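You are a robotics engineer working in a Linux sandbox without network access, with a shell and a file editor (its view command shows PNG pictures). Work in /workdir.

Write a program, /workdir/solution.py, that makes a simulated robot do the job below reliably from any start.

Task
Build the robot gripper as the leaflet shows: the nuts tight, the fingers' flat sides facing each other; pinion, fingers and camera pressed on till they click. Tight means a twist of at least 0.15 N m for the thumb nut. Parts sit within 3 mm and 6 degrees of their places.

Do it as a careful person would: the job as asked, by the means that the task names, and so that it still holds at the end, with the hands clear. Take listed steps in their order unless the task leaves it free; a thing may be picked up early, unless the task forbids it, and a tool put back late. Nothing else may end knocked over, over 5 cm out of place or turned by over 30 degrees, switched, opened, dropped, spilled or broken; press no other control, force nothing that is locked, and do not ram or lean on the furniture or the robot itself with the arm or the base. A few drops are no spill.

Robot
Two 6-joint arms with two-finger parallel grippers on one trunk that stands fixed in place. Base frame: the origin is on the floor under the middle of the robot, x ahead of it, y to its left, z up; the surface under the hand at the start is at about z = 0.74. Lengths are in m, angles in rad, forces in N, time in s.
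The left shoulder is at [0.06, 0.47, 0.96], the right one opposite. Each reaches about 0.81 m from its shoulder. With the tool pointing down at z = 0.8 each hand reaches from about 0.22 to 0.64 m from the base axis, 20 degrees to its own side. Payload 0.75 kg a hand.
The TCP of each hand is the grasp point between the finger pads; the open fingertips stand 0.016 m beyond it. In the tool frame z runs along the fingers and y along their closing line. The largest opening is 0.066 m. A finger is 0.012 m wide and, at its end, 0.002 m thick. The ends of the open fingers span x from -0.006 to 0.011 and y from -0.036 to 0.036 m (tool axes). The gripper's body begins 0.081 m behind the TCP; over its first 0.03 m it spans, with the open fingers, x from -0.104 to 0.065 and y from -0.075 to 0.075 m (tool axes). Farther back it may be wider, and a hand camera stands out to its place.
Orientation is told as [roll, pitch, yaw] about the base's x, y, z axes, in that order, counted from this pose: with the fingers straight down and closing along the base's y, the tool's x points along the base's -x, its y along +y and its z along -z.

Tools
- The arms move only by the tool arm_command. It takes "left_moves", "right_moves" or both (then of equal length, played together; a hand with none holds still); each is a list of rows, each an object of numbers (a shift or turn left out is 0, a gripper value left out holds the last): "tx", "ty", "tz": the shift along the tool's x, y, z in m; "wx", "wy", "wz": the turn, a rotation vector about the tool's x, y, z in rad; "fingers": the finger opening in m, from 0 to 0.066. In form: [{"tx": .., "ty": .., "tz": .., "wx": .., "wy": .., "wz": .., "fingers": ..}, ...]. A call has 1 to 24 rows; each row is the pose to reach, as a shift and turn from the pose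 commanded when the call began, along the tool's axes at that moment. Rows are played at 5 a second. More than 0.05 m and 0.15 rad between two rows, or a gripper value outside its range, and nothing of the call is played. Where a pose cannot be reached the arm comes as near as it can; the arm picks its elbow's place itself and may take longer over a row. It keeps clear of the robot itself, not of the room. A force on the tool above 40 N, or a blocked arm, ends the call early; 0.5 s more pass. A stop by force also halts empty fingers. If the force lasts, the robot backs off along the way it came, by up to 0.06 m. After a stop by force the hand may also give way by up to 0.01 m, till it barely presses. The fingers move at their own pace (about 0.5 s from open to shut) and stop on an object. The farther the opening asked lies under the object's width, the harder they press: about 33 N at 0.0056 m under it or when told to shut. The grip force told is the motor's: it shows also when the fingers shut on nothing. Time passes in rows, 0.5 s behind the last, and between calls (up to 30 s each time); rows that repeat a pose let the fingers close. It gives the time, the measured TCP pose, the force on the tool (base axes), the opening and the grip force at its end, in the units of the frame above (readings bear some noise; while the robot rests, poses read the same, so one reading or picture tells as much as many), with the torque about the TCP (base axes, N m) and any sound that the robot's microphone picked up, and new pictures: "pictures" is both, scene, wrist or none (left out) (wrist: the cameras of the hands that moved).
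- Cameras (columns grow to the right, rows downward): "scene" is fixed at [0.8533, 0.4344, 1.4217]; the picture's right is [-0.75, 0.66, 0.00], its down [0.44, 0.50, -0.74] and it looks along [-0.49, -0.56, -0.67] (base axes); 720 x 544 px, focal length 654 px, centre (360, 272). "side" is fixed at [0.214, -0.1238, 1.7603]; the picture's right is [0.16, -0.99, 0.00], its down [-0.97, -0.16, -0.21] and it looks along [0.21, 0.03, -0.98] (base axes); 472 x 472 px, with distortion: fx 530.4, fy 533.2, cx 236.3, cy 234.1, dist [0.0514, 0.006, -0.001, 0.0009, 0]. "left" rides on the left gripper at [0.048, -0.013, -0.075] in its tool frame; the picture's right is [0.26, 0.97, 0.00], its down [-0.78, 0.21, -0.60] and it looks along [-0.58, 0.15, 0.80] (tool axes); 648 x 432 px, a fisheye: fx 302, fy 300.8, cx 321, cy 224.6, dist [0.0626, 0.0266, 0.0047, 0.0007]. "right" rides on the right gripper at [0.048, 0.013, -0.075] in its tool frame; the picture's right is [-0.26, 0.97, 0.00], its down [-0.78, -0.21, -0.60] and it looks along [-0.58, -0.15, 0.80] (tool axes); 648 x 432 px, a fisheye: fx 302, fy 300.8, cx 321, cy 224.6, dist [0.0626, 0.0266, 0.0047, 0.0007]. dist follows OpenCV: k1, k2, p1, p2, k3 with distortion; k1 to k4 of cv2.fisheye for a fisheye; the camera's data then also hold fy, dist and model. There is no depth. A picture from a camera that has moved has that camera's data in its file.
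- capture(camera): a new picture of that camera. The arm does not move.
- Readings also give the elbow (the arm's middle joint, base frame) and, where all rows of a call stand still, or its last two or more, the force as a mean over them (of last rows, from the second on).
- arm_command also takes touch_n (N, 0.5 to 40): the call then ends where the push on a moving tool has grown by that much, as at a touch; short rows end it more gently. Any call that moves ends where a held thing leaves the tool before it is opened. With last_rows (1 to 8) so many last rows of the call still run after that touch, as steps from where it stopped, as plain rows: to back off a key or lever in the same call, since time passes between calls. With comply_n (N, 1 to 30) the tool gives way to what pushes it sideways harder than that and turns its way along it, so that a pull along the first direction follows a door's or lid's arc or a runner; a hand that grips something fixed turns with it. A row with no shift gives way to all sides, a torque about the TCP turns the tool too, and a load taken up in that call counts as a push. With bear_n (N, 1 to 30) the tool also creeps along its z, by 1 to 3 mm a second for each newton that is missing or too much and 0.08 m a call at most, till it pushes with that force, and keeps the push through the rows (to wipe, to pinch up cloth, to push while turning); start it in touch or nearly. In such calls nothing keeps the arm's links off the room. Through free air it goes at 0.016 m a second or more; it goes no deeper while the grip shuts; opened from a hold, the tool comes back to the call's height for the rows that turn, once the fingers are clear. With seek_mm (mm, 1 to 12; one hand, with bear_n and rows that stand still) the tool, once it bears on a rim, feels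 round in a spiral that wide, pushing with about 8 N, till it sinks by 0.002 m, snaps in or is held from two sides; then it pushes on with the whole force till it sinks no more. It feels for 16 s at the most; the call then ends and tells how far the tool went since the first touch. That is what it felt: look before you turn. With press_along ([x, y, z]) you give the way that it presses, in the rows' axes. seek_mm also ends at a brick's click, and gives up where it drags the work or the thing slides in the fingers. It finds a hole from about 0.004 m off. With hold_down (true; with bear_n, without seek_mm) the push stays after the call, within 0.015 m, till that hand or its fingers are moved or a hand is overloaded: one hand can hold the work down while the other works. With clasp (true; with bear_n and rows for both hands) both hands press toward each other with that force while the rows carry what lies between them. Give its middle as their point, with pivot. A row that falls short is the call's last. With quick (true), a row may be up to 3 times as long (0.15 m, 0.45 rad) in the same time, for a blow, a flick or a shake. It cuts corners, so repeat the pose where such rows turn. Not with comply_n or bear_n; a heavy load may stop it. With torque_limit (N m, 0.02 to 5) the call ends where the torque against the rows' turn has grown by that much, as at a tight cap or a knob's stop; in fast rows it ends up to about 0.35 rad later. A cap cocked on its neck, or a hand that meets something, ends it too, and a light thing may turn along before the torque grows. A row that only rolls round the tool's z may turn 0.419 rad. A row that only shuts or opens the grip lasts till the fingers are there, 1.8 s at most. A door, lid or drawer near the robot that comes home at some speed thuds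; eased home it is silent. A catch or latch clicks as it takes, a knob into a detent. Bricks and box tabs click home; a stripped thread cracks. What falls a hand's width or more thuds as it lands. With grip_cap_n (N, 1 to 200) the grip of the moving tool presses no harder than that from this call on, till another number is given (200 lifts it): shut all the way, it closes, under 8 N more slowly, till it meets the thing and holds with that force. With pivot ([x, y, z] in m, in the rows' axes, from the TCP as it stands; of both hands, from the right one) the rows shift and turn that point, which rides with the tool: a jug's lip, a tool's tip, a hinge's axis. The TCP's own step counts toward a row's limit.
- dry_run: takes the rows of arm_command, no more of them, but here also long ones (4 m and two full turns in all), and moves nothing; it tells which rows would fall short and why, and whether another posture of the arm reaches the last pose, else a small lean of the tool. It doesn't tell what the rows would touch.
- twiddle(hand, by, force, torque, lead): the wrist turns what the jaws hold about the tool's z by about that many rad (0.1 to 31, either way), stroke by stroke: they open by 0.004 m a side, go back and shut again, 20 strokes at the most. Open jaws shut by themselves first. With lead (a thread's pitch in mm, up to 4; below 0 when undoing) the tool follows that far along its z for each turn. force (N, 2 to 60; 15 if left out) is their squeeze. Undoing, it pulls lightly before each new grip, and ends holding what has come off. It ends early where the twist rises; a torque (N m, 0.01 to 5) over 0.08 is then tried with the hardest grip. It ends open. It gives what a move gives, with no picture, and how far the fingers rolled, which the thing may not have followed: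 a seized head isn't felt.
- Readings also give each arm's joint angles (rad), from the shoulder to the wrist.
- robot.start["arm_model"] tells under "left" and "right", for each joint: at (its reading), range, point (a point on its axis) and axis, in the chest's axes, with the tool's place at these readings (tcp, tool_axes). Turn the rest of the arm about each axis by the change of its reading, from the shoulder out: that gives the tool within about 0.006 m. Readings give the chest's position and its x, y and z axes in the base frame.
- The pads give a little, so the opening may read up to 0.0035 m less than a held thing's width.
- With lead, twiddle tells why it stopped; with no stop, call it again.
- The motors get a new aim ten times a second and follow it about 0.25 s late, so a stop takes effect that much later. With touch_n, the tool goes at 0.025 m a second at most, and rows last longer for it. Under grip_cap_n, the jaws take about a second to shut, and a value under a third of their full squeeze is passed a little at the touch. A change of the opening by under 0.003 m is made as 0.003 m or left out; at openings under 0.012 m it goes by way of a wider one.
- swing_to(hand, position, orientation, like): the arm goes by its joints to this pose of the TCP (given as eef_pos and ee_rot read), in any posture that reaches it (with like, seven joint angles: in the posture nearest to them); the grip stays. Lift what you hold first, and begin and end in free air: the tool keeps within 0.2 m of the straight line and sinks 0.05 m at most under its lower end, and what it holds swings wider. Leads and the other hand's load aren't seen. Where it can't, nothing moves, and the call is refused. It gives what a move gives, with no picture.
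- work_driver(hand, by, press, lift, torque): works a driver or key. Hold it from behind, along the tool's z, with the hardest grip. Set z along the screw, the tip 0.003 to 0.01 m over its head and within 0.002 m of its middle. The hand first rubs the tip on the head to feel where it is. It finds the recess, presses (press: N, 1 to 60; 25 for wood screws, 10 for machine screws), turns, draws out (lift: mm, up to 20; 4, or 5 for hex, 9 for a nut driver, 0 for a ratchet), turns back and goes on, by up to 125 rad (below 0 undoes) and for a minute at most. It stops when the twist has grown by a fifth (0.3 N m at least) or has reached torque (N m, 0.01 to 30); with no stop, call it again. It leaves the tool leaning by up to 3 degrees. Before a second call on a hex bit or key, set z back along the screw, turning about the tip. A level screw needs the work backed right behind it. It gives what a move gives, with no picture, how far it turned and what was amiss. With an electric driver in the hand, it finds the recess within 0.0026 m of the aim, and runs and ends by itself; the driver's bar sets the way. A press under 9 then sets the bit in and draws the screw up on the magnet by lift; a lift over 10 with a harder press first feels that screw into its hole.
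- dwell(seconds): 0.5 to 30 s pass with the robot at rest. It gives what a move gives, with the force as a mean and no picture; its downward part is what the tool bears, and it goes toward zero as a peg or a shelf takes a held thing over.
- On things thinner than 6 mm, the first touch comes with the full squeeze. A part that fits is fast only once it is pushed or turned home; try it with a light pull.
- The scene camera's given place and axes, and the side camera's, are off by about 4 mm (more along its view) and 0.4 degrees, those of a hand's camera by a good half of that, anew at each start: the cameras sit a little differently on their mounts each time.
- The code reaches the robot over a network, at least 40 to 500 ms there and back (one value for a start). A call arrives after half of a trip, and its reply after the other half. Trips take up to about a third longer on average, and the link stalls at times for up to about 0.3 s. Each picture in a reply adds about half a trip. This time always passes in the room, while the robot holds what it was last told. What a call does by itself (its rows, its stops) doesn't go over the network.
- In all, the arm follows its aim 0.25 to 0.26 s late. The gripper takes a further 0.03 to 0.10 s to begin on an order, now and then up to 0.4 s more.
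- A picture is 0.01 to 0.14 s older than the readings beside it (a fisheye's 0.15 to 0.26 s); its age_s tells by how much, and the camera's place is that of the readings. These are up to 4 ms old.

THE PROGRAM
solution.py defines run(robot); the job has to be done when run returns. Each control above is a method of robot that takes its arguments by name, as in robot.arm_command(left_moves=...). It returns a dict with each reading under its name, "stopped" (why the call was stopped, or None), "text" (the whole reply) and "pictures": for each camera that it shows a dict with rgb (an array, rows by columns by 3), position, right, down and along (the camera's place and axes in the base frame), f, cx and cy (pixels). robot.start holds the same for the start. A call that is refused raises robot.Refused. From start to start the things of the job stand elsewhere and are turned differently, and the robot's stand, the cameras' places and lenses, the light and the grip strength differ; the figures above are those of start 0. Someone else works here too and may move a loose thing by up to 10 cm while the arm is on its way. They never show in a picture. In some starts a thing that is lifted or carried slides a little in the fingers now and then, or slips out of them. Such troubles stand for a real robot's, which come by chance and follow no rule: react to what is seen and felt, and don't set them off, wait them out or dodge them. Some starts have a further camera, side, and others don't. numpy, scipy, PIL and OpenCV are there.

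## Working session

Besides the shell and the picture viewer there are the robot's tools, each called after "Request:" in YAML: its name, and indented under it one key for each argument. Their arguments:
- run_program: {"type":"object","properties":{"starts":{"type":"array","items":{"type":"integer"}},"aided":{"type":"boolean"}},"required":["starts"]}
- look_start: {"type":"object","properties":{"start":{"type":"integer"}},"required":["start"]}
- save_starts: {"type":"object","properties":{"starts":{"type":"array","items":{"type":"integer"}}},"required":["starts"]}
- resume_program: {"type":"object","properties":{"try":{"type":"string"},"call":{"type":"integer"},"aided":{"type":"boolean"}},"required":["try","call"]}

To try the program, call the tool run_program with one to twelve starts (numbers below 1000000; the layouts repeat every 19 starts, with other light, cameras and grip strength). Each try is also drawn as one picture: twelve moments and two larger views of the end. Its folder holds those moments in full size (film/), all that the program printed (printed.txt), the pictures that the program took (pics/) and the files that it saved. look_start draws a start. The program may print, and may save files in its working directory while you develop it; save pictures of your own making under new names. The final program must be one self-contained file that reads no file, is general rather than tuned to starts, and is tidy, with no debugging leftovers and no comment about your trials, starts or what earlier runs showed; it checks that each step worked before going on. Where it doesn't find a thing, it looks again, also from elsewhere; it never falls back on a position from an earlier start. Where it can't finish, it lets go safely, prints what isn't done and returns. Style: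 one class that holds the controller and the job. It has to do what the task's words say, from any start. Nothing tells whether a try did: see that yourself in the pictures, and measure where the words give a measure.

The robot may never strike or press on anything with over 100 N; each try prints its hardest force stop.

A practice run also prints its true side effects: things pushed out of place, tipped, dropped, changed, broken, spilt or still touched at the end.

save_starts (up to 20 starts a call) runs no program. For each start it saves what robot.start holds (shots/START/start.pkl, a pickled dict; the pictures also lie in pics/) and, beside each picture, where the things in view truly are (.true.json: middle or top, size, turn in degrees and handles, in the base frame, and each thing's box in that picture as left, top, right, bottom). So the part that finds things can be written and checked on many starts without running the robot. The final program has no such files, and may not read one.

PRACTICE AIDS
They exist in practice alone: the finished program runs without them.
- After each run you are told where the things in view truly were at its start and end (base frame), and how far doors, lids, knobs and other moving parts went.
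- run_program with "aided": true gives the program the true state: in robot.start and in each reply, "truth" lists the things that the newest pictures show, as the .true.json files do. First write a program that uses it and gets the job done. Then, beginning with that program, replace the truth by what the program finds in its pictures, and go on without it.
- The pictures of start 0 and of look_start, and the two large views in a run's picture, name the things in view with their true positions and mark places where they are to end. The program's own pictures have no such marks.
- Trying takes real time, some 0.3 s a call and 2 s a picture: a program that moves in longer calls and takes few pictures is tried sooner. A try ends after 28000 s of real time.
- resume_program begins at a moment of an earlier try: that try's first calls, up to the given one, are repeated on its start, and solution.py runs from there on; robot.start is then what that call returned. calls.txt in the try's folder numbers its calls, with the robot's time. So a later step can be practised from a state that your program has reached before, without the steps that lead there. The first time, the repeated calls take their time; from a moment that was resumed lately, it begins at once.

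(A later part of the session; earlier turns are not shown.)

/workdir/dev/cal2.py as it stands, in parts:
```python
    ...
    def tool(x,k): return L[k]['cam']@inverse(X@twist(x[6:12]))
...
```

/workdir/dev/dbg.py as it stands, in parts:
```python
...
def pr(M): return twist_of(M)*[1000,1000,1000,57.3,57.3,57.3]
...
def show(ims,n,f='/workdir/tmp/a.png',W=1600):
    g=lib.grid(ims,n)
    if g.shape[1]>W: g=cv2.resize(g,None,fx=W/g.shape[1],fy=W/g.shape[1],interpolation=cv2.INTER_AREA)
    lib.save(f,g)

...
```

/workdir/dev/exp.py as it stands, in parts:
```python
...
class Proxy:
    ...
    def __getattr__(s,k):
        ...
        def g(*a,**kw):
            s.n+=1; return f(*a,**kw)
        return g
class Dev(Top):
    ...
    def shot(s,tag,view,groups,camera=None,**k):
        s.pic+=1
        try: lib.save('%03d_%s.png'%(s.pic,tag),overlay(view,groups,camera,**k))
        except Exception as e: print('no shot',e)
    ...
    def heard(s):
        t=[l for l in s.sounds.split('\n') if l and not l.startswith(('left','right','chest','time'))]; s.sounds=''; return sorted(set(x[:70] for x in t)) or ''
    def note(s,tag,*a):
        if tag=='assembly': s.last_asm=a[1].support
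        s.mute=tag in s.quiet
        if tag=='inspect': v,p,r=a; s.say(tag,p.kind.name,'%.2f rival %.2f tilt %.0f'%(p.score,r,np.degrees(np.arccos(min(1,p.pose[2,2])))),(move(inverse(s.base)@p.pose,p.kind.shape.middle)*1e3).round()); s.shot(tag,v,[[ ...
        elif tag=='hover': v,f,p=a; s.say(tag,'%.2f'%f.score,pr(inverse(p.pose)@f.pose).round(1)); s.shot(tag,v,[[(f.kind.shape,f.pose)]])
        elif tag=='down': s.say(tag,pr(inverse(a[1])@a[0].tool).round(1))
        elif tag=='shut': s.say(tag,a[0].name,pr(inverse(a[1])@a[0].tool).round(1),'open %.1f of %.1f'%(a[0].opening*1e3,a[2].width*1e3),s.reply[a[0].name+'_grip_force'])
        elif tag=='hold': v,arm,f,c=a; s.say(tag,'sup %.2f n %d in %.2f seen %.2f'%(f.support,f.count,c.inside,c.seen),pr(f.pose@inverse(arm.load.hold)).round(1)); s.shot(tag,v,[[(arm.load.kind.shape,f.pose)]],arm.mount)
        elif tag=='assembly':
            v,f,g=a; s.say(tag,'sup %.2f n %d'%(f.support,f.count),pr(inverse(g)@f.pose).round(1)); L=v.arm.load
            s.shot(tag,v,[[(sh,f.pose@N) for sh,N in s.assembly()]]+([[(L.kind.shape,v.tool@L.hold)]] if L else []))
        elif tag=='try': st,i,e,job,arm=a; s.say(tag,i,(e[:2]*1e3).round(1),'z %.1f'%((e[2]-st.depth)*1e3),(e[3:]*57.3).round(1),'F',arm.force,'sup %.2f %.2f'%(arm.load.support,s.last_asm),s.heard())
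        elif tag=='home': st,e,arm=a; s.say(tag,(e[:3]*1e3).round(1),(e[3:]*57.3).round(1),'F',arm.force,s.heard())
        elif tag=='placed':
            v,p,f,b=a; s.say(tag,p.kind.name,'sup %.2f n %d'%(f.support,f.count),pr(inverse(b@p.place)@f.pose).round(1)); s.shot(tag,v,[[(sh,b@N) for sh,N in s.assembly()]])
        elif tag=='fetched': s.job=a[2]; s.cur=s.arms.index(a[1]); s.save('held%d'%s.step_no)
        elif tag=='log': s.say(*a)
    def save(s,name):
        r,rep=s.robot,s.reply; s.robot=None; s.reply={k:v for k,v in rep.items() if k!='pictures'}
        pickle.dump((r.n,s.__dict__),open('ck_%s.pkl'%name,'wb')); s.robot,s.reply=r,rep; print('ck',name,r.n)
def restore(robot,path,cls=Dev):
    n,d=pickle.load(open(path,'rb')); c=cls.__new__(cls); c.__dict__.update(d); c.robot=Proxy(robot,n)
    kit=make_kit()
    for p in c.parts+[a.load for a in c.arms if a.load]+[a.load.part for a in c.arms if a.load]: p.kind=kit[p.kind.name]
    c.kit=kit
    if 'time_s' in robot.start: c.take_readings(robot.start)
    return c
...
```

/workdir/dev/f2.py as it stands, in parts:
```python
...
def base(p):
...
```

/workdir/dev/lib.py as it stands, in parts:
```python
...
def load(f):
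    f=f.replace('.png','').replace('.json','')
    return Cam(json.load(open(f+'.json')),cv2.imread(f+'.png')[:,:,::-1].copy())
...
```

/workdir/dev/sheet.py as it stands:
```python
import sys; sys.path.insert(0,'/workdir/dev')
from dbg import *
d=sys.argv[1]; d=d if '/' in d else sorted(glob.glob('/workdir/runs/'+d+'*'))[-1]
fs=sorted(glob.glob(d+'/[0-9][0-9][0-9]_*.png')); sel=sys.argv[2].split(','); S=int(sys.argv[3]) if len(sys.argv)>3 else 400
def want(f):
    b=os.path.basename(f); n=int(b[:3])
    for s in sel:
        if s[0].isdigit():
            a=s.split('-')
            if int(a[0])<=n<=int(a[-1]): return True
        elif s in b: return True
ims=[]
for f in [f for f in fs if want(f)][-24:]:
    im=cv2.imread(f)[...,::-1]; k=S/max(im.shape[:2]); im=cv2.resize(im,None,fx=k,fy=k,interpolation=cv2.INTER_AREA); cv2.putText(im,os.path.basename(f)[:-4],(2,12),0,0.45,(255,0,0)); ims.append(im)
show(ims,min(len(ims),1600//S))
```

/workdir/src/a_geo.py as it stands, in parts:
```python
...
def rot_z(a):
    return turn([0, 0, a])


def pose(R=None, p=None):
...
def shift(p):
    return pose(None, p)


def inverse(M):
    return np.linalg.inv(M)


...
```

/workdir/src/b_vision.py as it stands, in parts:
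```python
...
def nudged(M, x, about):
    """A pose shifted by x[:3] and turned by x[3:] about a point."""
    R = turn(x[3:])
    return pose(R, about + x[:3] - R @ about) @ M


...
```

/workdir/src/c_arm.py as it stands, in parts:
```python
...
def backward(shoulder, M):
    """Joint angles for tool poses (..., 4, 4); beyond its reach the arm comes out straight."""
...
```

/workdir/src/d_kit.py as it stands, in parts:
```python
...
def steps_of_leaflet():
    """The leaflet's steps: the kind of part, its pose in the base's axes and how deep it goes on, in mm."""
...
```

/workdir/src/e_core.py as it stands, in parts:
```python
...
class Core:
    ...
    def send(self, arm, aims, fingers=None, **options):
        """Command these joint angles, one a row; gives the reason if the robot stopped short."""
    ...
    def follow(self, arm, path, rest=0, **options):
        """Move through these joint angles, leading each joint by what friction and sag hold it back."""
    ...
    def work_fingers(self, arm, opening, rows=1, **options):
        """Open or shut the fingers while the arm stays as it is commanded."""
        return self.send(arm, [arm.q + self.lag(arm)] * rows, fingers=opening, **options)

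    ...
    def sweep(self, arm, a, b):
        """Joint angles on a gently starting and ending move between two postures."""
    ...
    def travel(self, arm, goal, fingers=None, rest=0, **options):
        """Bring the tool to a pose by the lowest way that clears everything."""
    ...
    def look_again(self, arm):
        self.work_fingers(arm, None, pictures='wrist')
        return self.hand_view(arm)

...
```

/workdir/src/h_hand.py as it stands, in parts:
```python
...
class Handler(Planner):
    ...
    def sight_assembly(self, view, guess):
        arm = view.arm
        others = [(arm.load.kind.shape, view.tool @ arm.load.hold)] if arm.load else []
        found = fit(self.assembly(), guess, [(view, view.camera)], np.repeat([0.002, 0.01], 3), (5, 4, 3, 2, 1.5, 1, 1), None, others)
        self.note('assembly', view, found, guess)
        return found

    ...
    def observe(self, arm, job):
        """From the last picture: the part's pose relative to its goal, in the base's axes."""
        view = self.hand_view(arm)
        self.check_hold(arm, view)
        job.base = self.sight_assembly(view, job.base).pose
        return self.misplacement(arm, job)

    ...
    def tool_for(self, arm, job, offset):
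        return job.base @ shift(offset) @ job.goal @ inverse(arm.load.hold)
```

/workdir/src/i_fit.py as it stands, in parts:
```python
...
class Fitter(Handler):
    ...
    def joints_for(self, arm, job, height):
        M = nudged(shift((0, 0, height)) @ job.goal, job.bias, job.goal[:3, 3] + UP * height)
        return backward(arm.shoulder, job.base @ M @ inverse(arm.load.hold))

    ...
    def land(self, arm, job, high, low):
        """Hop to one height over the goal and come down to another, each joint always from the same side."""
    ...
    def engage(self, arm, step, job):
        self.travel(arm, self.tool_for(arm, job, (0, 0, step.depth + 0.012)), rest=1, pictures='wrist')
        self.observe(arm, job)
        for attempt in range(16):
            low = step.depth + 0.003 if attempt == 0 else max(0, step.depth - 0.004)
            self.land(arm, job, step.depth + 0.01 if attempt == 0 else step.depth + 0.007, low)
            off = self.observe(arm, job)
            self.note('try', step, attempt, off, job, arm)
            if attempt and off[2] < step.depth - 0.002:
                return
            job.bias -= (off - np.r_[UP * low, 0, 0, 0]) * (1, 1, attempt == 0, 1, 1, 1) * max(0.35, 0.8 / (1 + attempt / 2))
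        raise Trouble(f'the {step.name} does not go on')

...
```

Request:
resume_program:
  try: "020_start0"
  call: 123

```text
start 0: the program ran to its end; ended at 524 s after 62 calls; force stops 0; side effects: grip rack1 is still touched; grip nut2 is still touched; picture: runs/023_start0/film.png
truly, at the start (base frame, m): servo middle [0.559, -0.009, 0.776], turned 127.0 degrees; rack track middle [0.348, 0.115, 0.758], turned -90.0 degrees; rack middle [0.328, -0.158, 0.763], turned 104.0 degrees; keeper strip middle [0.506, 0.115, 0.764], turned -90.0 degrees; fingertip pad middle [0.375, -0.343, 0.761], turned -147.0 degrees; rack middle [0.359, -0.423, 0.763], turned -11.0 degrees; keeper strip middle [0.552, 0.115, 0.764], turned -90.0 degrees; fingertip pad middle [0.294, -0.239, 0.761], turned -22.0 degrees; pinion middle [0.386, 0.238, 0.758], turned 90.0 degrees; finger middle [0.433, -0.255, 0.782], turned -90.0 degrees; finger middle [0.433, -0.31, 0.782], turned -90.0 degrees; thumb nut middle [0.538, -0.343, 0.758], turned -116.0 degrees; thumb nut middle [0.54, -0.073, 0.758], turned -53.0 degrees; thumb nut middle [0.478, -0.407, 0.758], turned 142.0 degrees; thumb nut middle [0.526, -0.242, 0.758], turned -81.0 degrees; wrist camera middle [0.476, 0.259, 0.771], turned 28.0 degrees
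truly, at the end (base frame, m): rack track middle [0.461, -0.096, 0.802], turned -90.0 degrees; rack middle [0.465, -0.108, 0.813], turned 90.0 degrees; keeper strip middle [0.484, -0.096, 0.812], turned 90.0 degrees; fingertip pad middle [0.375, -0.343, 0.76], turned -147.0 degrees; rack middle [0.456, -0.099, 0.813], turned -90.0 degrees; keeper strip middle [0.439, -0.096, 0.811], turned -90.0 degrees; fingertip pad middle [0.294, -0.239, 0.76], turned -22.0 degrees; pinion middle [0.461, -0.097, 0.812], turned -176.0 degrees; finger middle [0.433, -0.255, 0.781], turned -90.0 degrees; finger middle [0.433, -0.31, 0.781], turned -90.0 degrees; thumb nut middle [0.538, -0.343, 0.757], turned -116.0 degrees; thumb nut middle [0.54, -0.073, 0.757], turned -53.0 degrees; thumb nut middle [0.471, -0.064, 0.823], turned -83.0 degrees; thumb nut middle [0.526, -0.242, 0.757], turned -81.0 degrees; wrist camera middle [0.476, 0.259, 0.77], turned 28.0 degrees; wrist frame middle [0.446, -0.094, 0.786], turned -90.0 degrees
[125 346] plan left False [8, 8]
[128 358] shut left [0.7 0.2 0.7 0.3 0.3 0.2] open 13.9 of 15.0 32.5
[134 369] plan right True [0, 0]
[138 385] shut right [-0.8 -1.7 -0.9  0.5  0.3 -0.2] open 13.9 of 15.0 32.8
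ck held5 139
[142 397] try 0 [-0.3  0.5] z 0.5 [0.2 0.1 0.1] F [-2.2 -1.8  1.9] sup 0.89 0.51 
[143 400] try 1 [1.3 0.6] z 0.4 [-0.  -0.1 -0.4] F [2.9 3.  8.4] sup 0.86 0.41 
[144 403] try 2 [-0.2  0.8] z -2.4 [-0.3  0.6  0. ] F [-0.7 -0.8  3.3] sup 0.89 0.49 
[145 406] home [-0.4 -0.5  2.1] [-0.3  0.5  0. ] F [8.6 7.8 5.3] 
[149 413] placed keeper sup 0.92 n 182 [ 0.1  1.  -0.1 -0.1  0.2 -0.1]
ck done5 149
[152 427] plan left True [37, 38]
[156 442] shut left [-2.1  1.5  1.4 -0.2 -0.3 -0.2] open 13.9 of 15.0 33.1
ck held6 157
[159 450] try 0 [-0.8  0.1] z -0.1 [-0.3  0.2 -0.7] F [-0.1  1.   4.5] sup 0.76 0.62 
[160 453] try 1 [2.5 1.2] z 0.1 [-0.3 -0.2  0.6] F [-10.1  12.    6.5] sup 0.77 0.63 
[161 456] try 2 [0.  2.3] z -6.2 [1.1 0.2 0.2] F [-9.  11.1  5.1] sup 0.70 0.56 
[162 459] home [0.1 1.  5. ] [1.  0.1 0.4] F [-9.3 10.1  5.6] 
[166 464] placed keeper sup 0.79 n 185 [ 0.3  0.2  0.3  0.2 -0.1  0.3]
ck done6 166
[168 471] plan right True [7, 8]
[171 480] shut right [-2.1 -1.6  1.4  0.2 -0.5 -0.3] open 20.5 of 21.5 32.8
ck held7 172
[175 494] try 0 [ 1.9 -3.1] z -0.2 [-0.6  0.2 -0.2] F [ 0.8 -1.4  5.1] sup 0.68 0.53 
[176 497] try 1 [0.3 3.5] z -0.6 [ 0.3  0.2 -0.2] F [8.5 8.  8.5] sup 0.67 0.52 
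[177 500] try 2 [ 1.1 -0.2] z -0.6 [ 1.3  0.  -0.9] F [ 7.1  5.5 10.6] sup 0.68 0.54 
[178 503] try 3 [-1.6  0.7] z -0.1 [ 1.4 -0.6  0.8] F [-3.8 -4.2  6.9] sup 0.71 0.53 
[179 506] try 4 [0.3 0.1] z -0.5 [ 0.5 -0.6 -0. ] F [-8.6 -9.3  4.4] sup 0.66 0.53 
[180 509] try 5 [-0.4  4.3] z 5.4 [ 0.9 -0.6  0.2] F [5.  5.  0.7] sup 0.71 0.53 
[181 512] try 6 [1.5 2.8] z 10.1 [-0.9 -0.2  0.1] F [-1.2 -2.4  1.9] sup 0.71 0.54 
[182 515] try 7 [0.8 0.1] z -0.8 [ 0.9  1.2 -0.9] F [10.8 10.  -0.6] sup 0.71 0.54 
[183 518] try 8 [ 0.2 -1.3] z -1.5 [1.  0.3 0.2] F [ 6.6  5.9 10.1] sup 0.70 0.33 
[184 521] try 9 [ -5.4 -11.2] z -0.2 [ 0.9 -0.2  0.3] F [-2.2 -3.6  9. ] sup 0.75 0.39 
[185 524] try 10 [-10.8 -25.9] z -3.2 [ 2.8 -1.  -0.3] F [15.  11.8 27.1] sup 0.71 0.38 
ck on7 185
```

```bash
cd /workdir; ls runs/023_start0/*.png | tail -34 | xargs -n1 basename | tr '\n' ' '; python dev/sheet.py 023 placed 400; cp tmp/a.png tmp/b.png; python - <<'E'
import sys; sys.path.insert(0,'/workdir/dev')
from dbg import *
fs=sorted(glob.glob('runs/023_start0/*_assembly.png'))[-12:]
ims=[]
for f in fs:
    im=cv2.imread(f)[...,::-1]; k=530/max(im.shape[:2]); im=cv2.resize(im,None,fx=k,fy=k,interpolation=cv2.INTER_AREA); cv2.putText(im,os.path.basename(f)[:-4],(2,12),0,0.45,(255,0,0)); ims.append(im)
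show(ims,3)
E
```

```text
116_hold.png 117_assembly.png 118_hold.png 119_assembly.png 120_assembly.png 121_placed.png 122_inspect.png 123_hover.png 124_hold.png 125_hold.png 126_assembly.png 127_hold.png 128_assembly.png 129_hold.png 130_assembly.png 131_hold.png 132_assembly.png 133_hold.png 134_assembly.png 135_hold.png 136_assembly.png 137_hold.png 138_assembly.png 139_hold.png 140_assembly.png 141_hold.png 142_assembly.png 143_hold.png 144_assembly.png 145_hold.png 146_assembly.png 147_hold.png 148_assembly.png film.png 
```

View /workdir/tmp/a.png

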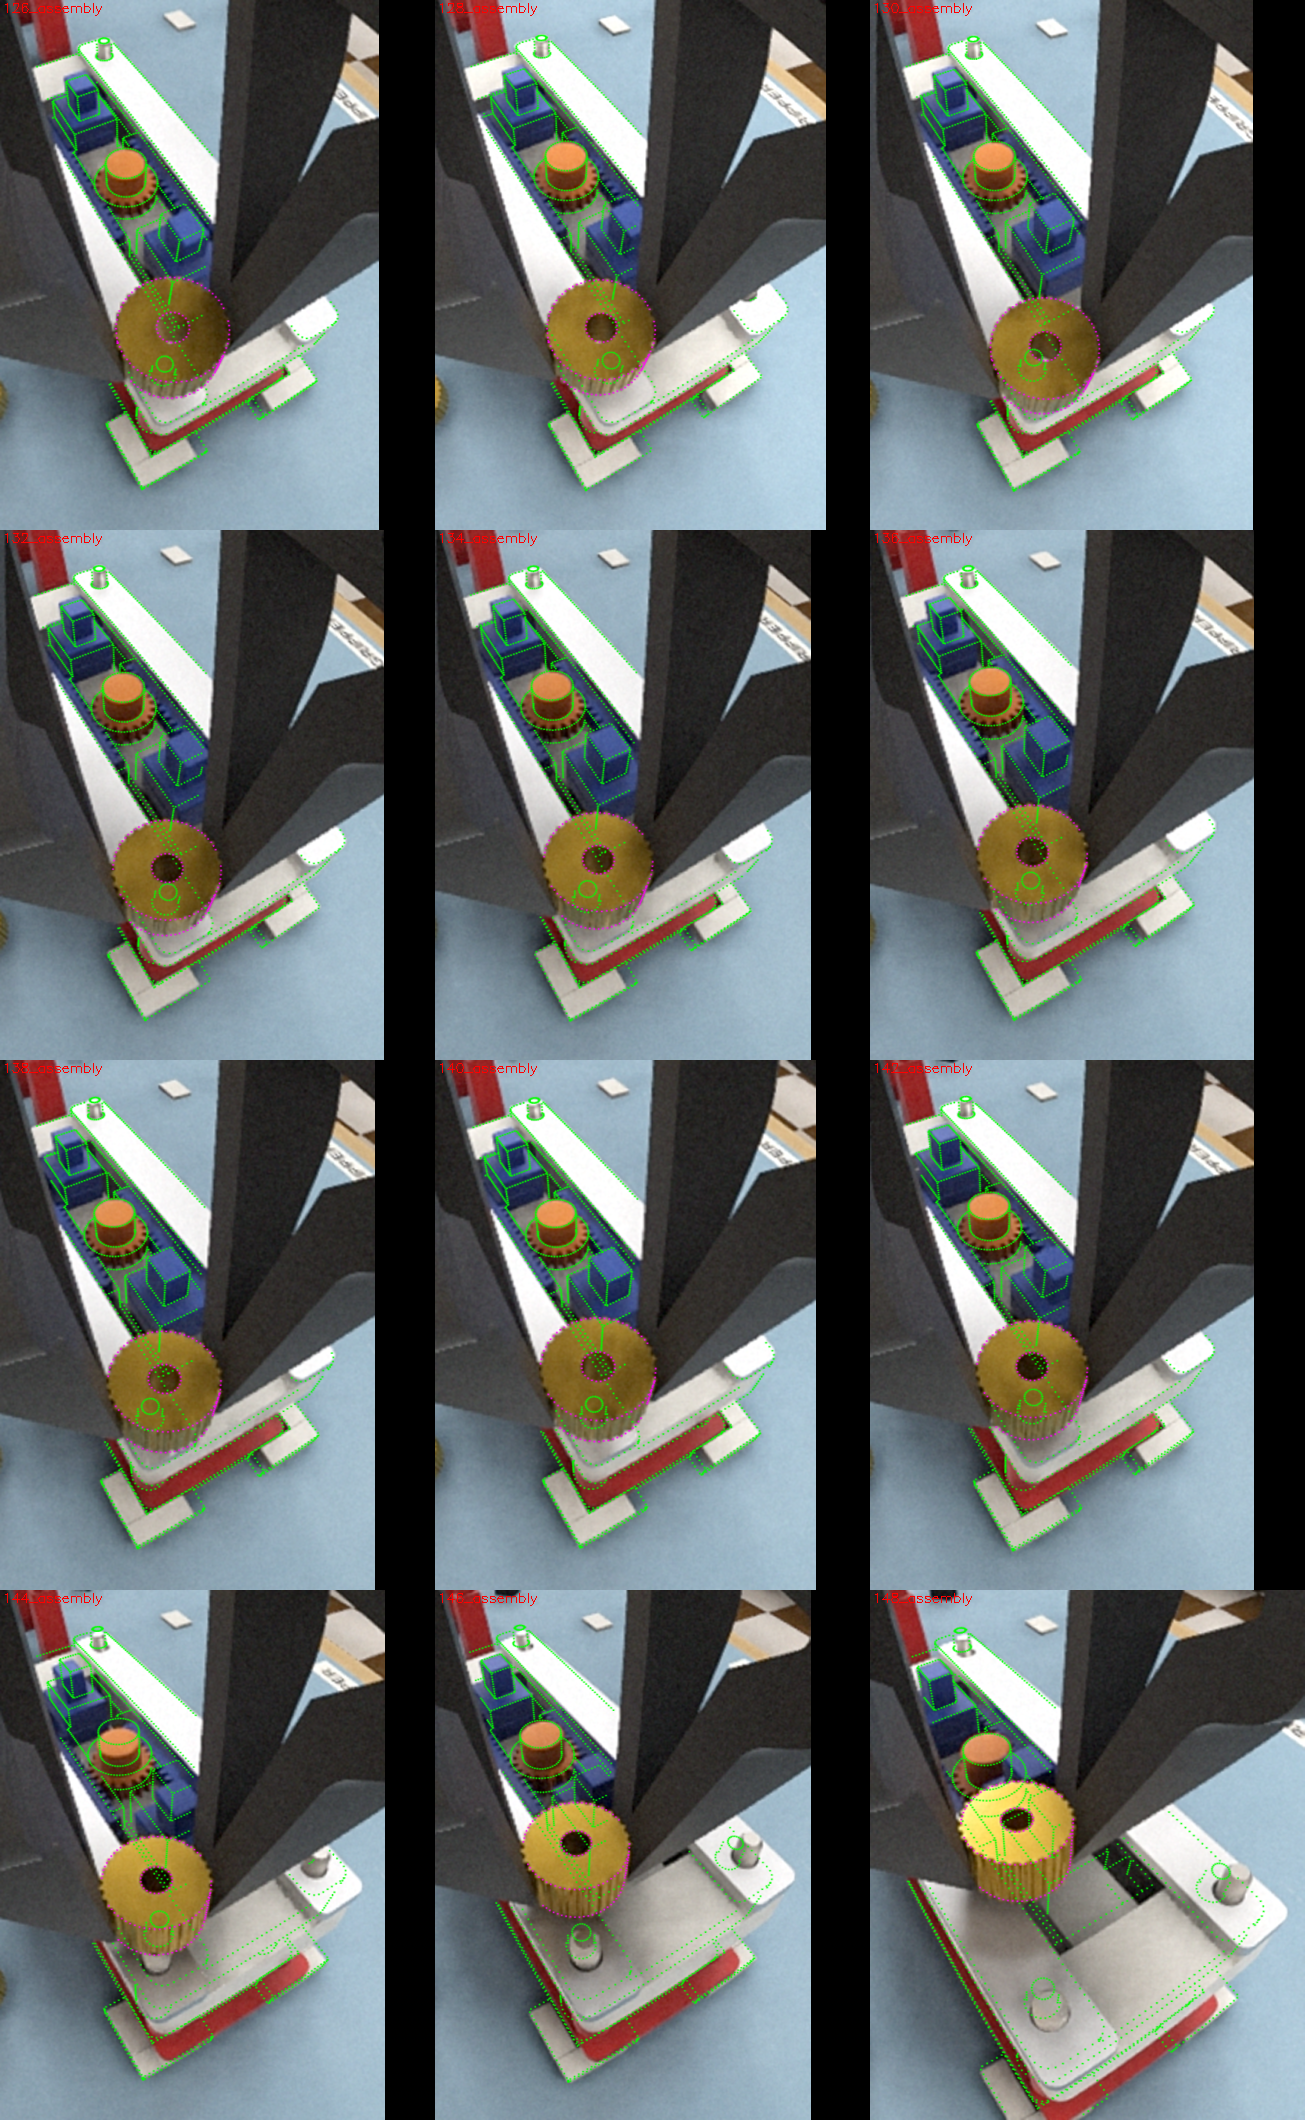

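```bash
cd /workdir; cat > solution.py <<'E'
import sys; sys.path.insert(0,'/workdir/dev')
from exp import *
def run(robot):
    c=restore(robot,'/workdir/runs/023_start0/ck_held7.pkl'); c.quiet=('hold','assembly','hover','down','inspect')
    st=steps_of_leaflet()[7]; job=c.job; arm=c.arms[c.cur]
    print('goal q',c.joints_for(arm,job,0.007),'zero',arm.zero*1e3)
    c.travel(arm,c.tool_for(arm,job,(0,0,0.05)),rest=1)
    q=arm.q.copy(); print(q)
    for e in (0.6,0.5,0.4,0.35,0.3,0.25,0.2,0.15,0.3,0.5):
        g=q.copy(); g[2]=e; g[1]=q[1]-(e-q[2])/2; g[4]=q[4]-(e-q[2])/2
        t=c.reply['time_s']
        c.follow(arm,[arm.q+(g-arm.q)*k/3 for k in (1,2,3)],rest=1)
        print(e,'%.1f'%(c.reply['time_s']-t),(c.lag(arm)*1e3).round(),[l for l in c.reply['text'].split('\n') if not l.startswith(('left_','right_','chest','time'))])
    print(c.reply['text'])
E
```

```text
(no output)
```

Request:
resume_program:
  try: "023_start0"
  call: 172

```text
start 0: the program ran to its end; ended at 505 s after 12 calls; force stops 0; side effects: grip nut2 is still touched; picture: runs/024_start0/film.png
truly, at the start (base frame, m): servo middle [0.559, -0.009, 0.776], turned 127.0 degrees; rack track middle [0.348, 0.115, 0.758], turned -90.0 degrees; rack middle [0.328, -0.158, 0.763], turned 104.0 degrees; keeper strip middle [0.506, 0.115, 0.764], turned -90.0 degrees; fingertip pad middle [0.375, -0.343, 0.761], turned -147.0 degrees; rack middle [0.359, -0.423, 0.763], turned -11.0 degrees; keeper strip middle [0.552, 0.115, 0.764], turned -90.0 degrees; fingertip pad middle [0.294, -0.239, 0.761], turned -22.0 degrees; pinion middle [0.386, 0.238, 0.758], turned 90.0 degrees; finger middle [0.433, -0.255, 0.782], turned -90.0 degrees; finger middle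 [0.433, -0.31, 0.782], turned -90.0 degrees; thumb nut middle [0.538, -0.343, 0.758], turned -116.0 degrees; thumb nut middle [0.54, -0.073, 0.758], turned -53.0 degrees; thumb nut middle [0.478, -0.407, 0.758], turned 142.0 degrees; thumb nut middle [0.526, -0.242, 0.758], turned -81.0 degrees; wrist camera middle [0.476, 0.259, 0.771], turned 28.0 degrees
truly, at the end (base frame, m): rack track middle [0.462, -0.1, 0.8], turned -90.0 degrees; rack middle [0.467, -0.113, 0.811], turned 90.0 degrees; keeper strip middle [0.485, -0.1, 0.809], turned 90.0 degrees; fingertip pad middle [0.375, -0.343, 0.761], turned -147.0 degrees; rack middle [0.458, -0.086, 0.811], turned -90.0 degrees; keeper strip middle [0.441, -0.1, 0.809], turned -90.0 degrees; pinion middle [0.463, -0.1, 0.809], turned -177.0 degrees; finger middle [0.433, -0.255, 0.782], turned -90.0 degrees; finger middle [0.433, -0.31, 0.782], turned -90.0 degrees; thumb nut middle [0.538, -0.343, 0.758], turned -116.0 degrees; thumb nut middle [0.54, -0.073, 0.758], turned -53.0 degrees; thumb nut middle [0.478, -0.045, 0.861], turned -95.0 degrees; thumb nut middle [0.526, -0.242, 0.758], turned -81.0 degrees; wrist camera middle [0.476, 0.259, 0.771], turned 28.0 degrees; wrist frame middle [0.447, -0.1, 0.784], turned -90.0 degrees; gripper kit board middle [0.428, -0.1, 0.751], turned -90.0 degrees
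goal q [ 0.76 -0.36  0.47  0.06  1.37  2.58] zero [ -3.93   0.54  -0.41  -4.68 -16.62  13.72]
[ 0.76 -0.36  0.34  0.06  1.51  2.6 ]
0.6 1.4 [  1. -35.  24.   1. -13.   2.] ["right joints allow a turn about the tool's z of: [0.349, -5.585]"]
0.5 1.5 [  1.  -7.  21.   1. -17.   2.] ["right joints allow a turn about the tool's z of: [0.349, -5.585]"]
0.4 1.4 [-1. -4.  8. -1. -9.  1.] ["right joints allow a turn about the tool's z of: [0.349, -5.585]"]
0.35 1.4 [ -2. -18.  36.  -2. -27.  -0.] ["right joints allow a turn about the tool's z of: [0.349, -5.585]"]
0.3 1.7 [ -2. -23.  32.   2. -23.  -5.] ["right joints allow a turn about the tool's z of: [0.349, -5.585]"]
0.25 1.4 [ -2. -11.  28.  -0. -17.  -7.] ["right joints allow a turn about the tool's z of: [0.349, -5.585]"]
0.2 1.4 [ -3. -12.  25.  -1. -13.  -6.] ["right joints allow a turn about the tool's z of: [0.349, -5.585]"]
0.15 1.5 [ -2. -23.  49.  -0. -27.  -0.] ["right joints allow a turn about the tool's z of: [0.349, -5.585]"]
0.3 1.5 [  1. -30.  10.  -2.  -6.   2.] ["right joints allow a turn about the tool's z of: [0.349, -5.585]"]
0.5 1.4 [  1. -35.  22.   1. -14.   0.] ["right joints allow a turn about the tool's z of: [0.349, -5.585]"]
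time_s: 505.4
left_eef_pos: [0.3102, 0.435, 0.9817]
left_ee_rot: [0.012, 0.017, 0.05]
left_ft_force: [1.9, -0.1, -1.5]
left_wrist_torque: [-0.03, -0.01, 0.02]
left_opening: 0.066
left_grip_force: 0.0
left_joint angles: [0.147, -0.302, 0.0, 2.15, -0.009, 1.312, 0.199]
left_elbow: [0.0281, 0.4751, 1.264]
right_eef_pos: [0.4777, -0.0527, 0.872]
right_ee_rot: [-0.019, 0.087, -1.824]
right_ft_force: [15.3, 15.0, -1.6]
right_wrist_torque: [-0.08, 0.18, 0.01]
right_opening: 0.0205
right_grip_force: 32.6
right_joint angles: [0.764, 0.944, 0.0, 0.684, 0.063, 1.449, 2.58]
right_elbow: [0.2609, -0.278, 1.0879]
right joints allow a turn about the tool's z of: [0.349, -5.585]
chest position: [-0.0, -0.0001, 0.9601]
chest axes: [[1.0, 0.0, 0.0], [0.0, 1.0, 0.0], [0.0, 0.0, 1.0]]
```

```bash
cd /workdir; python - <<'E'
s=open('dev/exp.py').read()
s=s.replace("""            s.n+=1; return f(*a,**kw)
""","""            s.n+=1; r=f(*a,**kw)
            if 'text' in r:
                t=[l for l in r['text'].split('\\n') if l and not l.startswith(('left_','right_','chest','time_s','right joints allow','left joints allow'))]
                open('calls.log','a').write('%d %.1f %s %s\\n'%(s.n,r.get('time_s',0),k,t or ''))
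            return r
""")
s=s.replace("not l.startswith(('left','right','chest','time'))]; s.sounds=''; return sorted(set(x[:70] for x in t)) or ''","not l.startswith(('left_','right_','chest','time','right joints allow','left joints allow'))]; s.sounds=''; return sorted(set(x[:90] for x in t)) or ''")
s=s.replace("'F',arm.force,'sup %.2f %.2f'%(arm.load.support,s.last_asm),s.heard())","'Fz',arm.force[2],'lag',(s.lag(arm)*1e3).round().astype(int),'sup %.2f %.2f'%(arm.load.support,s.last_asm),s.heard())")
open('dev/exp.py','w').write(s)
s=open('src/i_fit.py').read()
s=s.replace("for attempt in range(16):","for attempt in range(getattr(job, 'tries', 16)):")
open('src/i_fit.py','w').write(s)
E
cat > solution.py <<'E'
import sys; sys.path.insert(0,'/workdir/dev')
from exp import *
def run(robot):
    c=restore(robot,'/workdir/runs/023_start0/ck_held7.pkl'); c.quiet=('hold','assembly','hover','down','inspect')
    st=steps_of_leaflet()[7]; job=c.job; arm=c.arms[c.cur]; job.tries=8
    try: c.engage(arm,st,job)
    except Trouble as e: print(e)
E
```

```text
(no output)
```

Request:
resume_program:
  try: "023_start0"
  call: 172

```text
start 0: the program ran to its end; ended at 507 s after 7 calls; force stops 0; side effects: grip wrist is still touched; grip nut2 is still touched; picture: runs/025_start0/film.png
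truly, at the start (base frame, m): servo middle [0.559, -0.009, 0.776], turned 127.0 degrees; rack track middle [0.348, 0.115, 0.758], turned -90.0 degrees; rack middle [0.328, -0.158, 0.763], turned 104.0 degrees; keeper strip middle [0.506, 0.115, 0.764], turned -90.0 degrees; fingertip pad middle [0.375, -0.343, 0.761], turned -147.0 degrees; rack middle [0.359, -0.423, 0.763], turned -11.0 degrees; keeper strip middle [0.552, 0.115, 0.764], turned -90.0 degrees; fingertip pad middle [0.294, -0.239, 0.761], turned -22.0 degrees; pinion middle [0.386, 0.238, 0.758], turned 90.0 degrees; finger middle [0.433, -0.255, 0.782], turned -90.0 degrees; finger middle [0.433, -0.31, 0.782], turned -90.0 degrees; thumb nut middle [0.538, -0.343, 0.758], turned -116.0 degrees; thumb nut middle [0.54, -0.073, 0.758], turned -53.0 degrees; thumb nut middle [0.478, -0.407, 0.758], turned 142.0 degrees; thumb nut middle [0.526, -0.242, 0.758], turned -81.0 degrees; wrist camera middle [0.476, 0.259, 0.771], turned 28.0 degrees
truly, at the end (base frame, m): rack track middle [0.468, -0.099, 0.802], turned -90.0 degrees; rack middle [0.474, -0.112, 0.813], turned 90.0 degrees; keeper strip middle [0.491, -0.099, 0.81], turned 90.0 degrees; fingertip pad middle [0.375, -0.343, 0.761], turned -147.0 degrees; rack middle [0.465, -0.091, 0.814], turned -90.0 degrees; keeper strip middle [0.447, -0.099, 0.813], turned -90.0 degrees; fingertip pad middle [0.294, -0.239, 0.761], turned -22.0 degrees; pinion middle [0.469, -0.099, 0.811], turned -176.0 degrees; finger middle [0.433, -0.255, 0.782], turned -90.0 degrees; finger middle [0.433, -0.31, 0.782], turned -90.0 degrees; thumb nut middle [0.538, -0.343, 0.758], turned -116.0 degrees; thumb nut middle [0.54, -0.073, 0.758], turned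 -53.0 degrees; thumb nut middle [0.477, -0.04, 0.819], turned -82.0 degrees; thumb nut middle [0.526, -0.242, 0.758], turned -81.0 degrees; wrist camera middle [0.476, 0.259, 0.771], turned 28.0 degrees; wrist frame middle [0.45, -0.099, 0.788], turned -90.0 degrees
[175 494] try 0 [ 0.6 -2.3] z 0.3 [-0.7  0.4 -0.3] Fz 4.9 lag [  5  -1  15   5 -12   1] sup 0.70 0.55 
[176 498] try 1 [2.  2.1] z 1.3 [ 1.7 -1.5  0. ] Fz 10.9 lag [  6  -7  41   7 -28   0] sup 0.72 0.60 
[177 501] try 2 [ 0.1 -0.2] z 0.4 [ 0.5 -0.1  0. ] Fz 12.5 lag [  4  -6  44   8 -28   2] sup 0.70 0.60 
[178 504] try 3 [-0.3  4.4] z 1.6 [ 1.3 -0.1  0.5] Fz -0.1 lag [  0 -29  36   1 -16   4] sup 0.67 0.60 
[179 507] try 4 [-8.5  0. ] z -3.8 [15.4 -1.5 -0.4] Fz 3.2 lag [ -3 -46  93  -1 -59  -5] sup 0.80 0.35
```

```bash
cd /workdir
cat > solution.py <<'E'
import sys; sys.path.insert(0,'/workdir/dev')
from exp import *
def run(robot):
    c=restore(robot,'/workdir/runs/023_start0/ck_held7.pkl'); c.quiet=('hold','assembly','hover','down','inspect')
    st=steps_of_leaflet()[8]; job=c.job; arm=c.arms[c.cur]
    A=np.radians(np.arange(0,360,5.0))
    q=backward(arm.shoulder,np.array([c.base@st.place@pose(rot_z(-a))@inverse(arm.load.hold) for a in A]))
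    i=np.argmin(np.abs(q[:,5]+2.3)); job.goal=st.place@pose(rot_z(-A[i])); print(q[i],q[(i+10)%72])
    c.travel(arm, c.tool_for(arm, job, (0, 0, st.depth + 0.012)), rest=1, pictures='wrist'); c.observe(arm,job)
    for attempt in range(12):
        low = st.depth + 0.004 if attempt == 0 else st.depth - 0.003
        c.land(arm, job, st.depth + 0.011 if attempt == 0 else st.depth + 0.007, low)
        off = c.observe(arm, job); c.note('try', st, attempt, off, job, arm)
        if attempt and np.hypot(*off[:2])<0.0007: break
        job.bias -= (off - np.r_[UP * low, 0, 0, 0]) * (1, 1, attempt == 0, 1, 1, 1) * max(0.35, 0.8 / (1 + attempt / 2))
    c.save('on8')
    for k in range(4):
        path=[]
        for j in range(8):
            job.goal=job.goal@pose(rot_z(-0.14)); path.append(c.joints_for(arm,job,st.depth-0.003))
        c.follow(arm,path,rest=1,pictures='wrist')
        off = c.observe(arm, job); c.note('try', st, k, off, job, arm); print(c.reply['right_wrist_torque'])
    c.save('turned8')
E
```

```text
(no output)
```

Request:
resume_program:
  try: "023_start0"
  call: 172

```text
start 0: the program ran to its end; ended at 507 s after 9 calls; force stops 0; side effects: grip nut2 is still touched; picture: runs/026_start0/film.png
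truly, at the start (base frame, m): servo middle [0.559, -0.009, 0.776], turned 127.0 degrees; rack track middle [0.348, 0.115, 0.758], turned -90.0 degrees; rack middle [0.328, -0.158, 0.763], turned 104.0 degrees; keeper strip middle [0.506, 0.115, 0.764], turned -90.0 degrees; fingertip pad middle [0.375, -0.343, 0.761], turned -147.0 degrees; rack middle [0.359, -0.423, 0.763], turned -11.0 degrees; keeper strip middle [0.552, 0.115, 0.764], turned -90.0 degrees; fingertip pad middle [0.294, -0.239, 0.761], turned -22.0 degrees; pinion middle [0.386, 0.238, 0.758], turned 90.0 degrees; finger middle [0.433, -0.255, 0.782], turned -90.0 degrees; finger middle [0.433, -0.31, 0.782], turned -90.0 degrees; thumb nut middle [0.538, -0.343, 0.758], turned -116.0 degrees; thumb nut middle [0.54, -0.073, 0.758], turned -53.0 degrees; thumb nut middle [0.478, -0.407, 0.758], turned 142.0 degrees; thumb nut middle [0.526, -0.242, 0.758], turned -81.0 degrees; wrist camera middle [0.476, 0.259, 0.771], turned 28.0 degrees
truly, at the end (base frame, m): rack track middle [0.466, -0.101, 0.801], turned -90.0 degrees; rack middle [0.471, -0.113, 0.813], turned 90.0 degrees; keeper strip middle [0.489, -0.101, 0.81], turned 90.0 degrees; fingertip pad middle [0.375, -0.343, 0.761], turned -147.0 degrees; rack middle [0.462, -0.088, 0.813], turned -90.0 degrees; keeper strip middle [0.444, -0.1, 0.812], turned -90.0 degrees; fingertip pad middle [0.294, -0.239, 0.761], turned -22.0 degrees; pinion middle [0.466, -0.1, 0.81], turned -176.0 degrees; finger middle [0.433, -0.255, 0.782], turned -90.0 degrees; finger middle [0.433, -0.31, 0.782], turned -90.0 degrees; thumb nut middle [0.538, -0.343, 0.758], turned -116.0 degrees; thumb nut middle [0.54, -0.073, 0.758], turned -53.0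 degrees; thumb nut middle [0.489, -0.162, 0.825], turned -64.0 degrees; thumb nut middle [0.526, -0.242, 0.758], turned -81.0 degrees; wrist camera middle [0.476, 0.259, 0.771], turned 28.0 degrees; wrist frame middle [0.449, -0.1, 0.786], turned -90.0 degrees
[ 0.66 -0.69  1.12 -0.09  1.06 -2.27] [ 0.67 -0.61  0.98 -0.12  1.22 -1.38]
[174 488] try 0 [-1.1  0.9] z 1.9 [ 0.2  0.4 -0.1] Fz 2.0 lag [  2   2  14  -5 -13   7] sup 0.64 0.68 
[175 491] try 1 [ 1.1 -0.2] z 0.3 [ 0.2 -0.1  0.2] Fz 7.2 lag [ 1 10 10  2 -7  4] sup 0.68 0.70 
[176 494] try 2 [1.2 1. ] z 1.2 [-0.5 -1.3 -0. ] Fz 6.8 lag [ 2  7 14  2 -8  7] sup 0.66 0.68 
[177 496] try 3 [0.2 0.6] z -0.2 [ 0.7  0.8 -0.1] Fz 6.2 lag [ 1  9 14 -1 -8  1] sup 0.68 0.71 
ck on8 177
[178 499] try 0 [-0.3  0.6] z -1.2 [-0.1 -0.3  0.2] Fz 4.2 lag [-2  3  6  2 -5  5] sup 0.65 0.58 
[0.15, -0.31, 0.07]
[179 502] try 1 [-0.4  0.5] z -0.7 [-0.8  0.1  0.2] Fz 1.1 lag [-2  0  9  0 -5 11] sup 0.76 0.67 
[0.04, -0.31, 0.06]
[180 504] try 2 [-0.3  0.8] z -1.5 [ 0.2 -0.2  0.2] Fz -0.3 lag [ -2 -28  23  -1 -13   7] sup 0.72 0.60 
[-0.26, -0.02, 0.07]
[181 507] try 3 [0.1 1.4] z -0.3 [-0.6 -1.   0.8] Fz -1.1 lag [  1 -25  15  -8  -5  13] sup 0.73 0.55 
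[0.08, 0.03, 0.05]
ck turned8 181
```

```bash
cd /workdir; cat > solution.py <<'E'
import sys; sys.path.insert(0,'/workdir/dev')
from exp import *
def run(robot):
    c=restore(robot,'/workdir/runs/026_start0/ck_turned8.pkl'); c.quiet=('hold','assembly','hover','down','inspect')
    st=steps_of_leaflet()[8]; job=c.job; arm=c.arms[c.cur]; kind=arm.load.kind
    c.work_fingers(arm,0.031); arm.load=None
    def measure(h):
        v=c.look_again(arm); b=c.sight_assembly(v,c.base).pose
        f=fit([(kind.shape,np.eye(4))],b@shift((0,0,h))@st.place,[(v,v.camera)],(0.0003,0.0003,0.003,0.01,0.01,0.001),(5,4,3,2,1.5,1,1))
        c.shot('nut',v,[[(kind.shape,f.pose)]]); r=pr(inverse(b@st.place)@f.pose); print('nut',r.round(1),'%.2f'%f.support,'tool',pr(inverse(b@st.place)@arm.tool)[:3].round(1)); return r[2]*MM
    h=measure(0.006)
    for k in range(7):
        A=np.radians(np.arange(0,360,5.0))
        T=np.array([c.base@st.place@pose(rot_z(-a)@DOWN,(0,0,h+0.010+0.010)) for a in A])
        q=backward(arm.shoulder,T); i=np.argmin(np.abs(q[:,5]+2.6))
        T[i][:3,3]-=T[i][:3,0]*0.001
        c.follow(arm,c.sweep(arm,arm.q,backward(arm.shoulder,T[i])),rest=1)
        c.work_fingers(arm,0,grip_cap_n=200); t=c.reply['time_s']
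        path=[]
        for j in range(1,37):
            path.append(backward(arm.shoulder,shift((0,0,-0.003))@nudged(T[i],np.r_[0,0,0,0,0,-0.14*j],(c.base@st.place)[:3,3])))
        r=c.follow(arm,path,rest=1,torque_limit=0.2); print(k,r,'q5 %.2f'%arm.q[5],(c.lag(arm)*1e3).round(),c.reply['right_wrist_torque'],arm.force,'%.1f'%(arm.opening*1e3),c.heard())
        c.work_fingers(arm,0.031)
        h=measure(h)
        if r: break
    c.save('tight8')
E
```

```text
(no output)
```

Request:
resume_program:
  try: "026_start0"
  call: 181

```text
start 0: the program ran to its end; ended at 663 s after 51 calls; force stops 0; side effects: none; picture: runs/027_start0/film.png
truly, at the start (base frame, m): servo middle [0.559, -0.009, 0.776], turned 127.0 degrees; rack track middle [0.348, 0.115, 0.758], turned -90.0 degrees; rack middle [0.328, -0.158, 0.763], turned 104.0 degrees; keeper strip middle [0.506, 0.115, 0.764], turned -90.0 degrees; fingertip pad middle [0.375, -0.343, 0.761], turned -147.0 degrees; rack middle [0.359, -0.423, 0.763], turned -11.0 degrees; keeper strip middle [0.552, 0.115, 0.764], turned -90.0 degrees; fingertip pad middle [0.294, -0.239, 0.761], turned -22.0 degrees; pinion middle [0.386, 0.238, 0.758], turned 90.0 degrees; finger middle [0.433, -0.255, 0.782], turned -90.0 degrees; finger middle [0.433, -0.31, 0.782], turned -90.0 degrees; thumb nut middle [0.538, -0.343, 0.758], turned -116.0 degrees; thumb nut middle [0.54, -0.073, 0.758], turned -53.0 degrees; thumb nut middle [0.478, -0.407, 0.758], turned 142.0 degrees; thumb nut middle [0.526, -0.242, 0.758], turned -81.0 degrees; wrist camera middle [0.476, 0.259, 0.771], turned 28.0 degrees
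truly, at the end (base frame, m): rack track middle [0.464, -0.1, 0.8], turned -90.0 degrees; rack middle [0.469, -0.113, 0.811], turned 89.0 degrees; keeper strip middle [0.487, -0.1, 0.809], turned 90.0 degrees; fingertip pad middle [0.375, -0.343, 0.761], turned -147.0 degrees; rack middle [0.46, -0.087, 0.811], turned -90.0 degrees; keeper strip middle [0.442, -0.1, 0.809], turned -90.0 degrees; fingertip pad middle [0.294, -0.239, 0.761], turned -22.0 degrees; pinion middle [0.464, -0.099, 0.809], turned -176.0 degrees; finger middle [0.433, -0.255, 0.782], turned -90.0 degrees; finger middle [0.433, -0.31, 0.782], turned -90.0 degrees; thumb nut middle [0.538, -0.343, 0.758], turned -116.0 degrees; thumb nut middle [0.54, -0.073, 0.758], turned -53.0 degrees; thumb nut middle [0.486, -0.161, 0.819], turned 148.0 degrees; thumb nut middle [0.526, -0.242, 0.758], turned -81.0 degrees; wrist camera middle [0.476, 0.259, 0.771], turned 28.0 degrees; wrist frame middle [0.448, -0.099, 0.784], turned -90.0 degrees
nut [ 0.7  0.8  3.4 -0.4  0.2  0. ] 0.41 tool [ 6.6 -5.1 24.6]
0 None q5 2.43 [  0. -15.   6.   0.  -3.   2.] [0.22, -0.29, -0.05] [ 2.   1.6 -4.1] 19.2 
nut [ 0.5  0.6  2.6 -0.4  0.4 -0. ] 0.45 tool [ 0.6  0.  21.5]
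1 None q5 2.43 [  0. -15.  15.  -1. -11.   5.] [0.0, 0.09, 0.01] [9.1 5.4 0.5] 20.5 
nut [ 0.5  0.6  2.5 -0.4  0.3  0. ] 0.58 tool [ 1.2  1.2 23.7]
2 None q5 2.42 [  0. -18.  12.  -0.  -6.   7.] [0.06, -0.1, 0.0] [ 7.7  5.7 -3.7] 20.5 
nut [ 0.3  0.5  1.8 -0.4  0.2  0. ] 0.59 tool [ 0.3  0.3 21. ]
3 None q5 2.43 [  4. -14.   7.  -1.  -8.   7.] [0.0, 0.17, 0.04] [3.7 2.7 1.3] 19.5 
nut [ 0.1  0.9  1.5 -0.6  0.1  0. ] 0.53 tool [ 1.2 -1.  21.4]
4 None q5 2.43 [  2. -13.   7.  -2.  -7.   6.] [-0.05, 0.18, 0.02] [1.8 1.3 1.1] 20.8 
nut [ 0.1  0.8  0.3 -0.6 -0.1  0. ] 0.53 tool [ 0.9  0.1 22.4]
5 None q5 2.42 [  3. -17.   5.  -1.  -6.   9.] [-0.17, 0.27, 0.04] [7.6 4.7 1.4] 19.5 
nut [ 0.1  0.5  1.  -0.3 -0.1 -0. ] 0.67 tool [ 0.1 -2.2 17.9]
6 stopped in row 8 (right hand): the torque grew by the amount asked; the commanded pose is now the measured one q5 1.59 [0. 0. 0. 0. 0. 0.] [-0.12, 0.25, -0.18] [5.9 4.8 4.2] 19.5 ['stopped in row 8 (right hand): the torque grew by the amount asked; the commanded pose is ']
nut [-0.1  0.7  0.3 -0.1 -0.1  0. ] 0.65 tool [ 2.1 -1.3 21.2]
ck tight8 232
```

```bash
cd /workdir
cat > solution.py <<'E'
import sys; sys.path.insert(0,'/workdir/dev')
from exp import *
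def run(robot):
    c=restore(robot,'/workdir/runs/027_start0/ck_tight8.pkl'); c.quiet=('hold','assembly','hover','down','inspect')
    st=steps_of_leaflet()[8]; job=c.job; arm=c.arms[c.cur]
    def yaw():
        return [t['yaw'] for t in c.reply['truth'] if t['name']=='thumb nut' and t['centre'][2]>0.8]
    c.follow(arm,c.sweep(arm,arm.q,arm.q-[0,0,0,0,0,1.5]),rest=1)
    c.work_fingers(arm,0,pictures='wrist'); print(yaw()); q0=arm.q.copy(); a0=arm.q+c.lag(arm)
    for d in (0.01,0.02,0.03,0.04,0.05,0.07,0.1,0.15,0.25,0.4,0.7,1.2):
        r=c.send(arm,[a0+[0,0,0,0,0,d]]*3,pictures='wrist')
        print(d,'turned %.3f'%(arm.q-q0)[5],'lag %.3f'%c.lag(arm)[5],c.reply['right_wrist_torque'][2],yaw(),c.heard())
    c.work_fingers(arm,0.031,pictures='wrist'); print(yaw())
E
```

```text
(no output)
```

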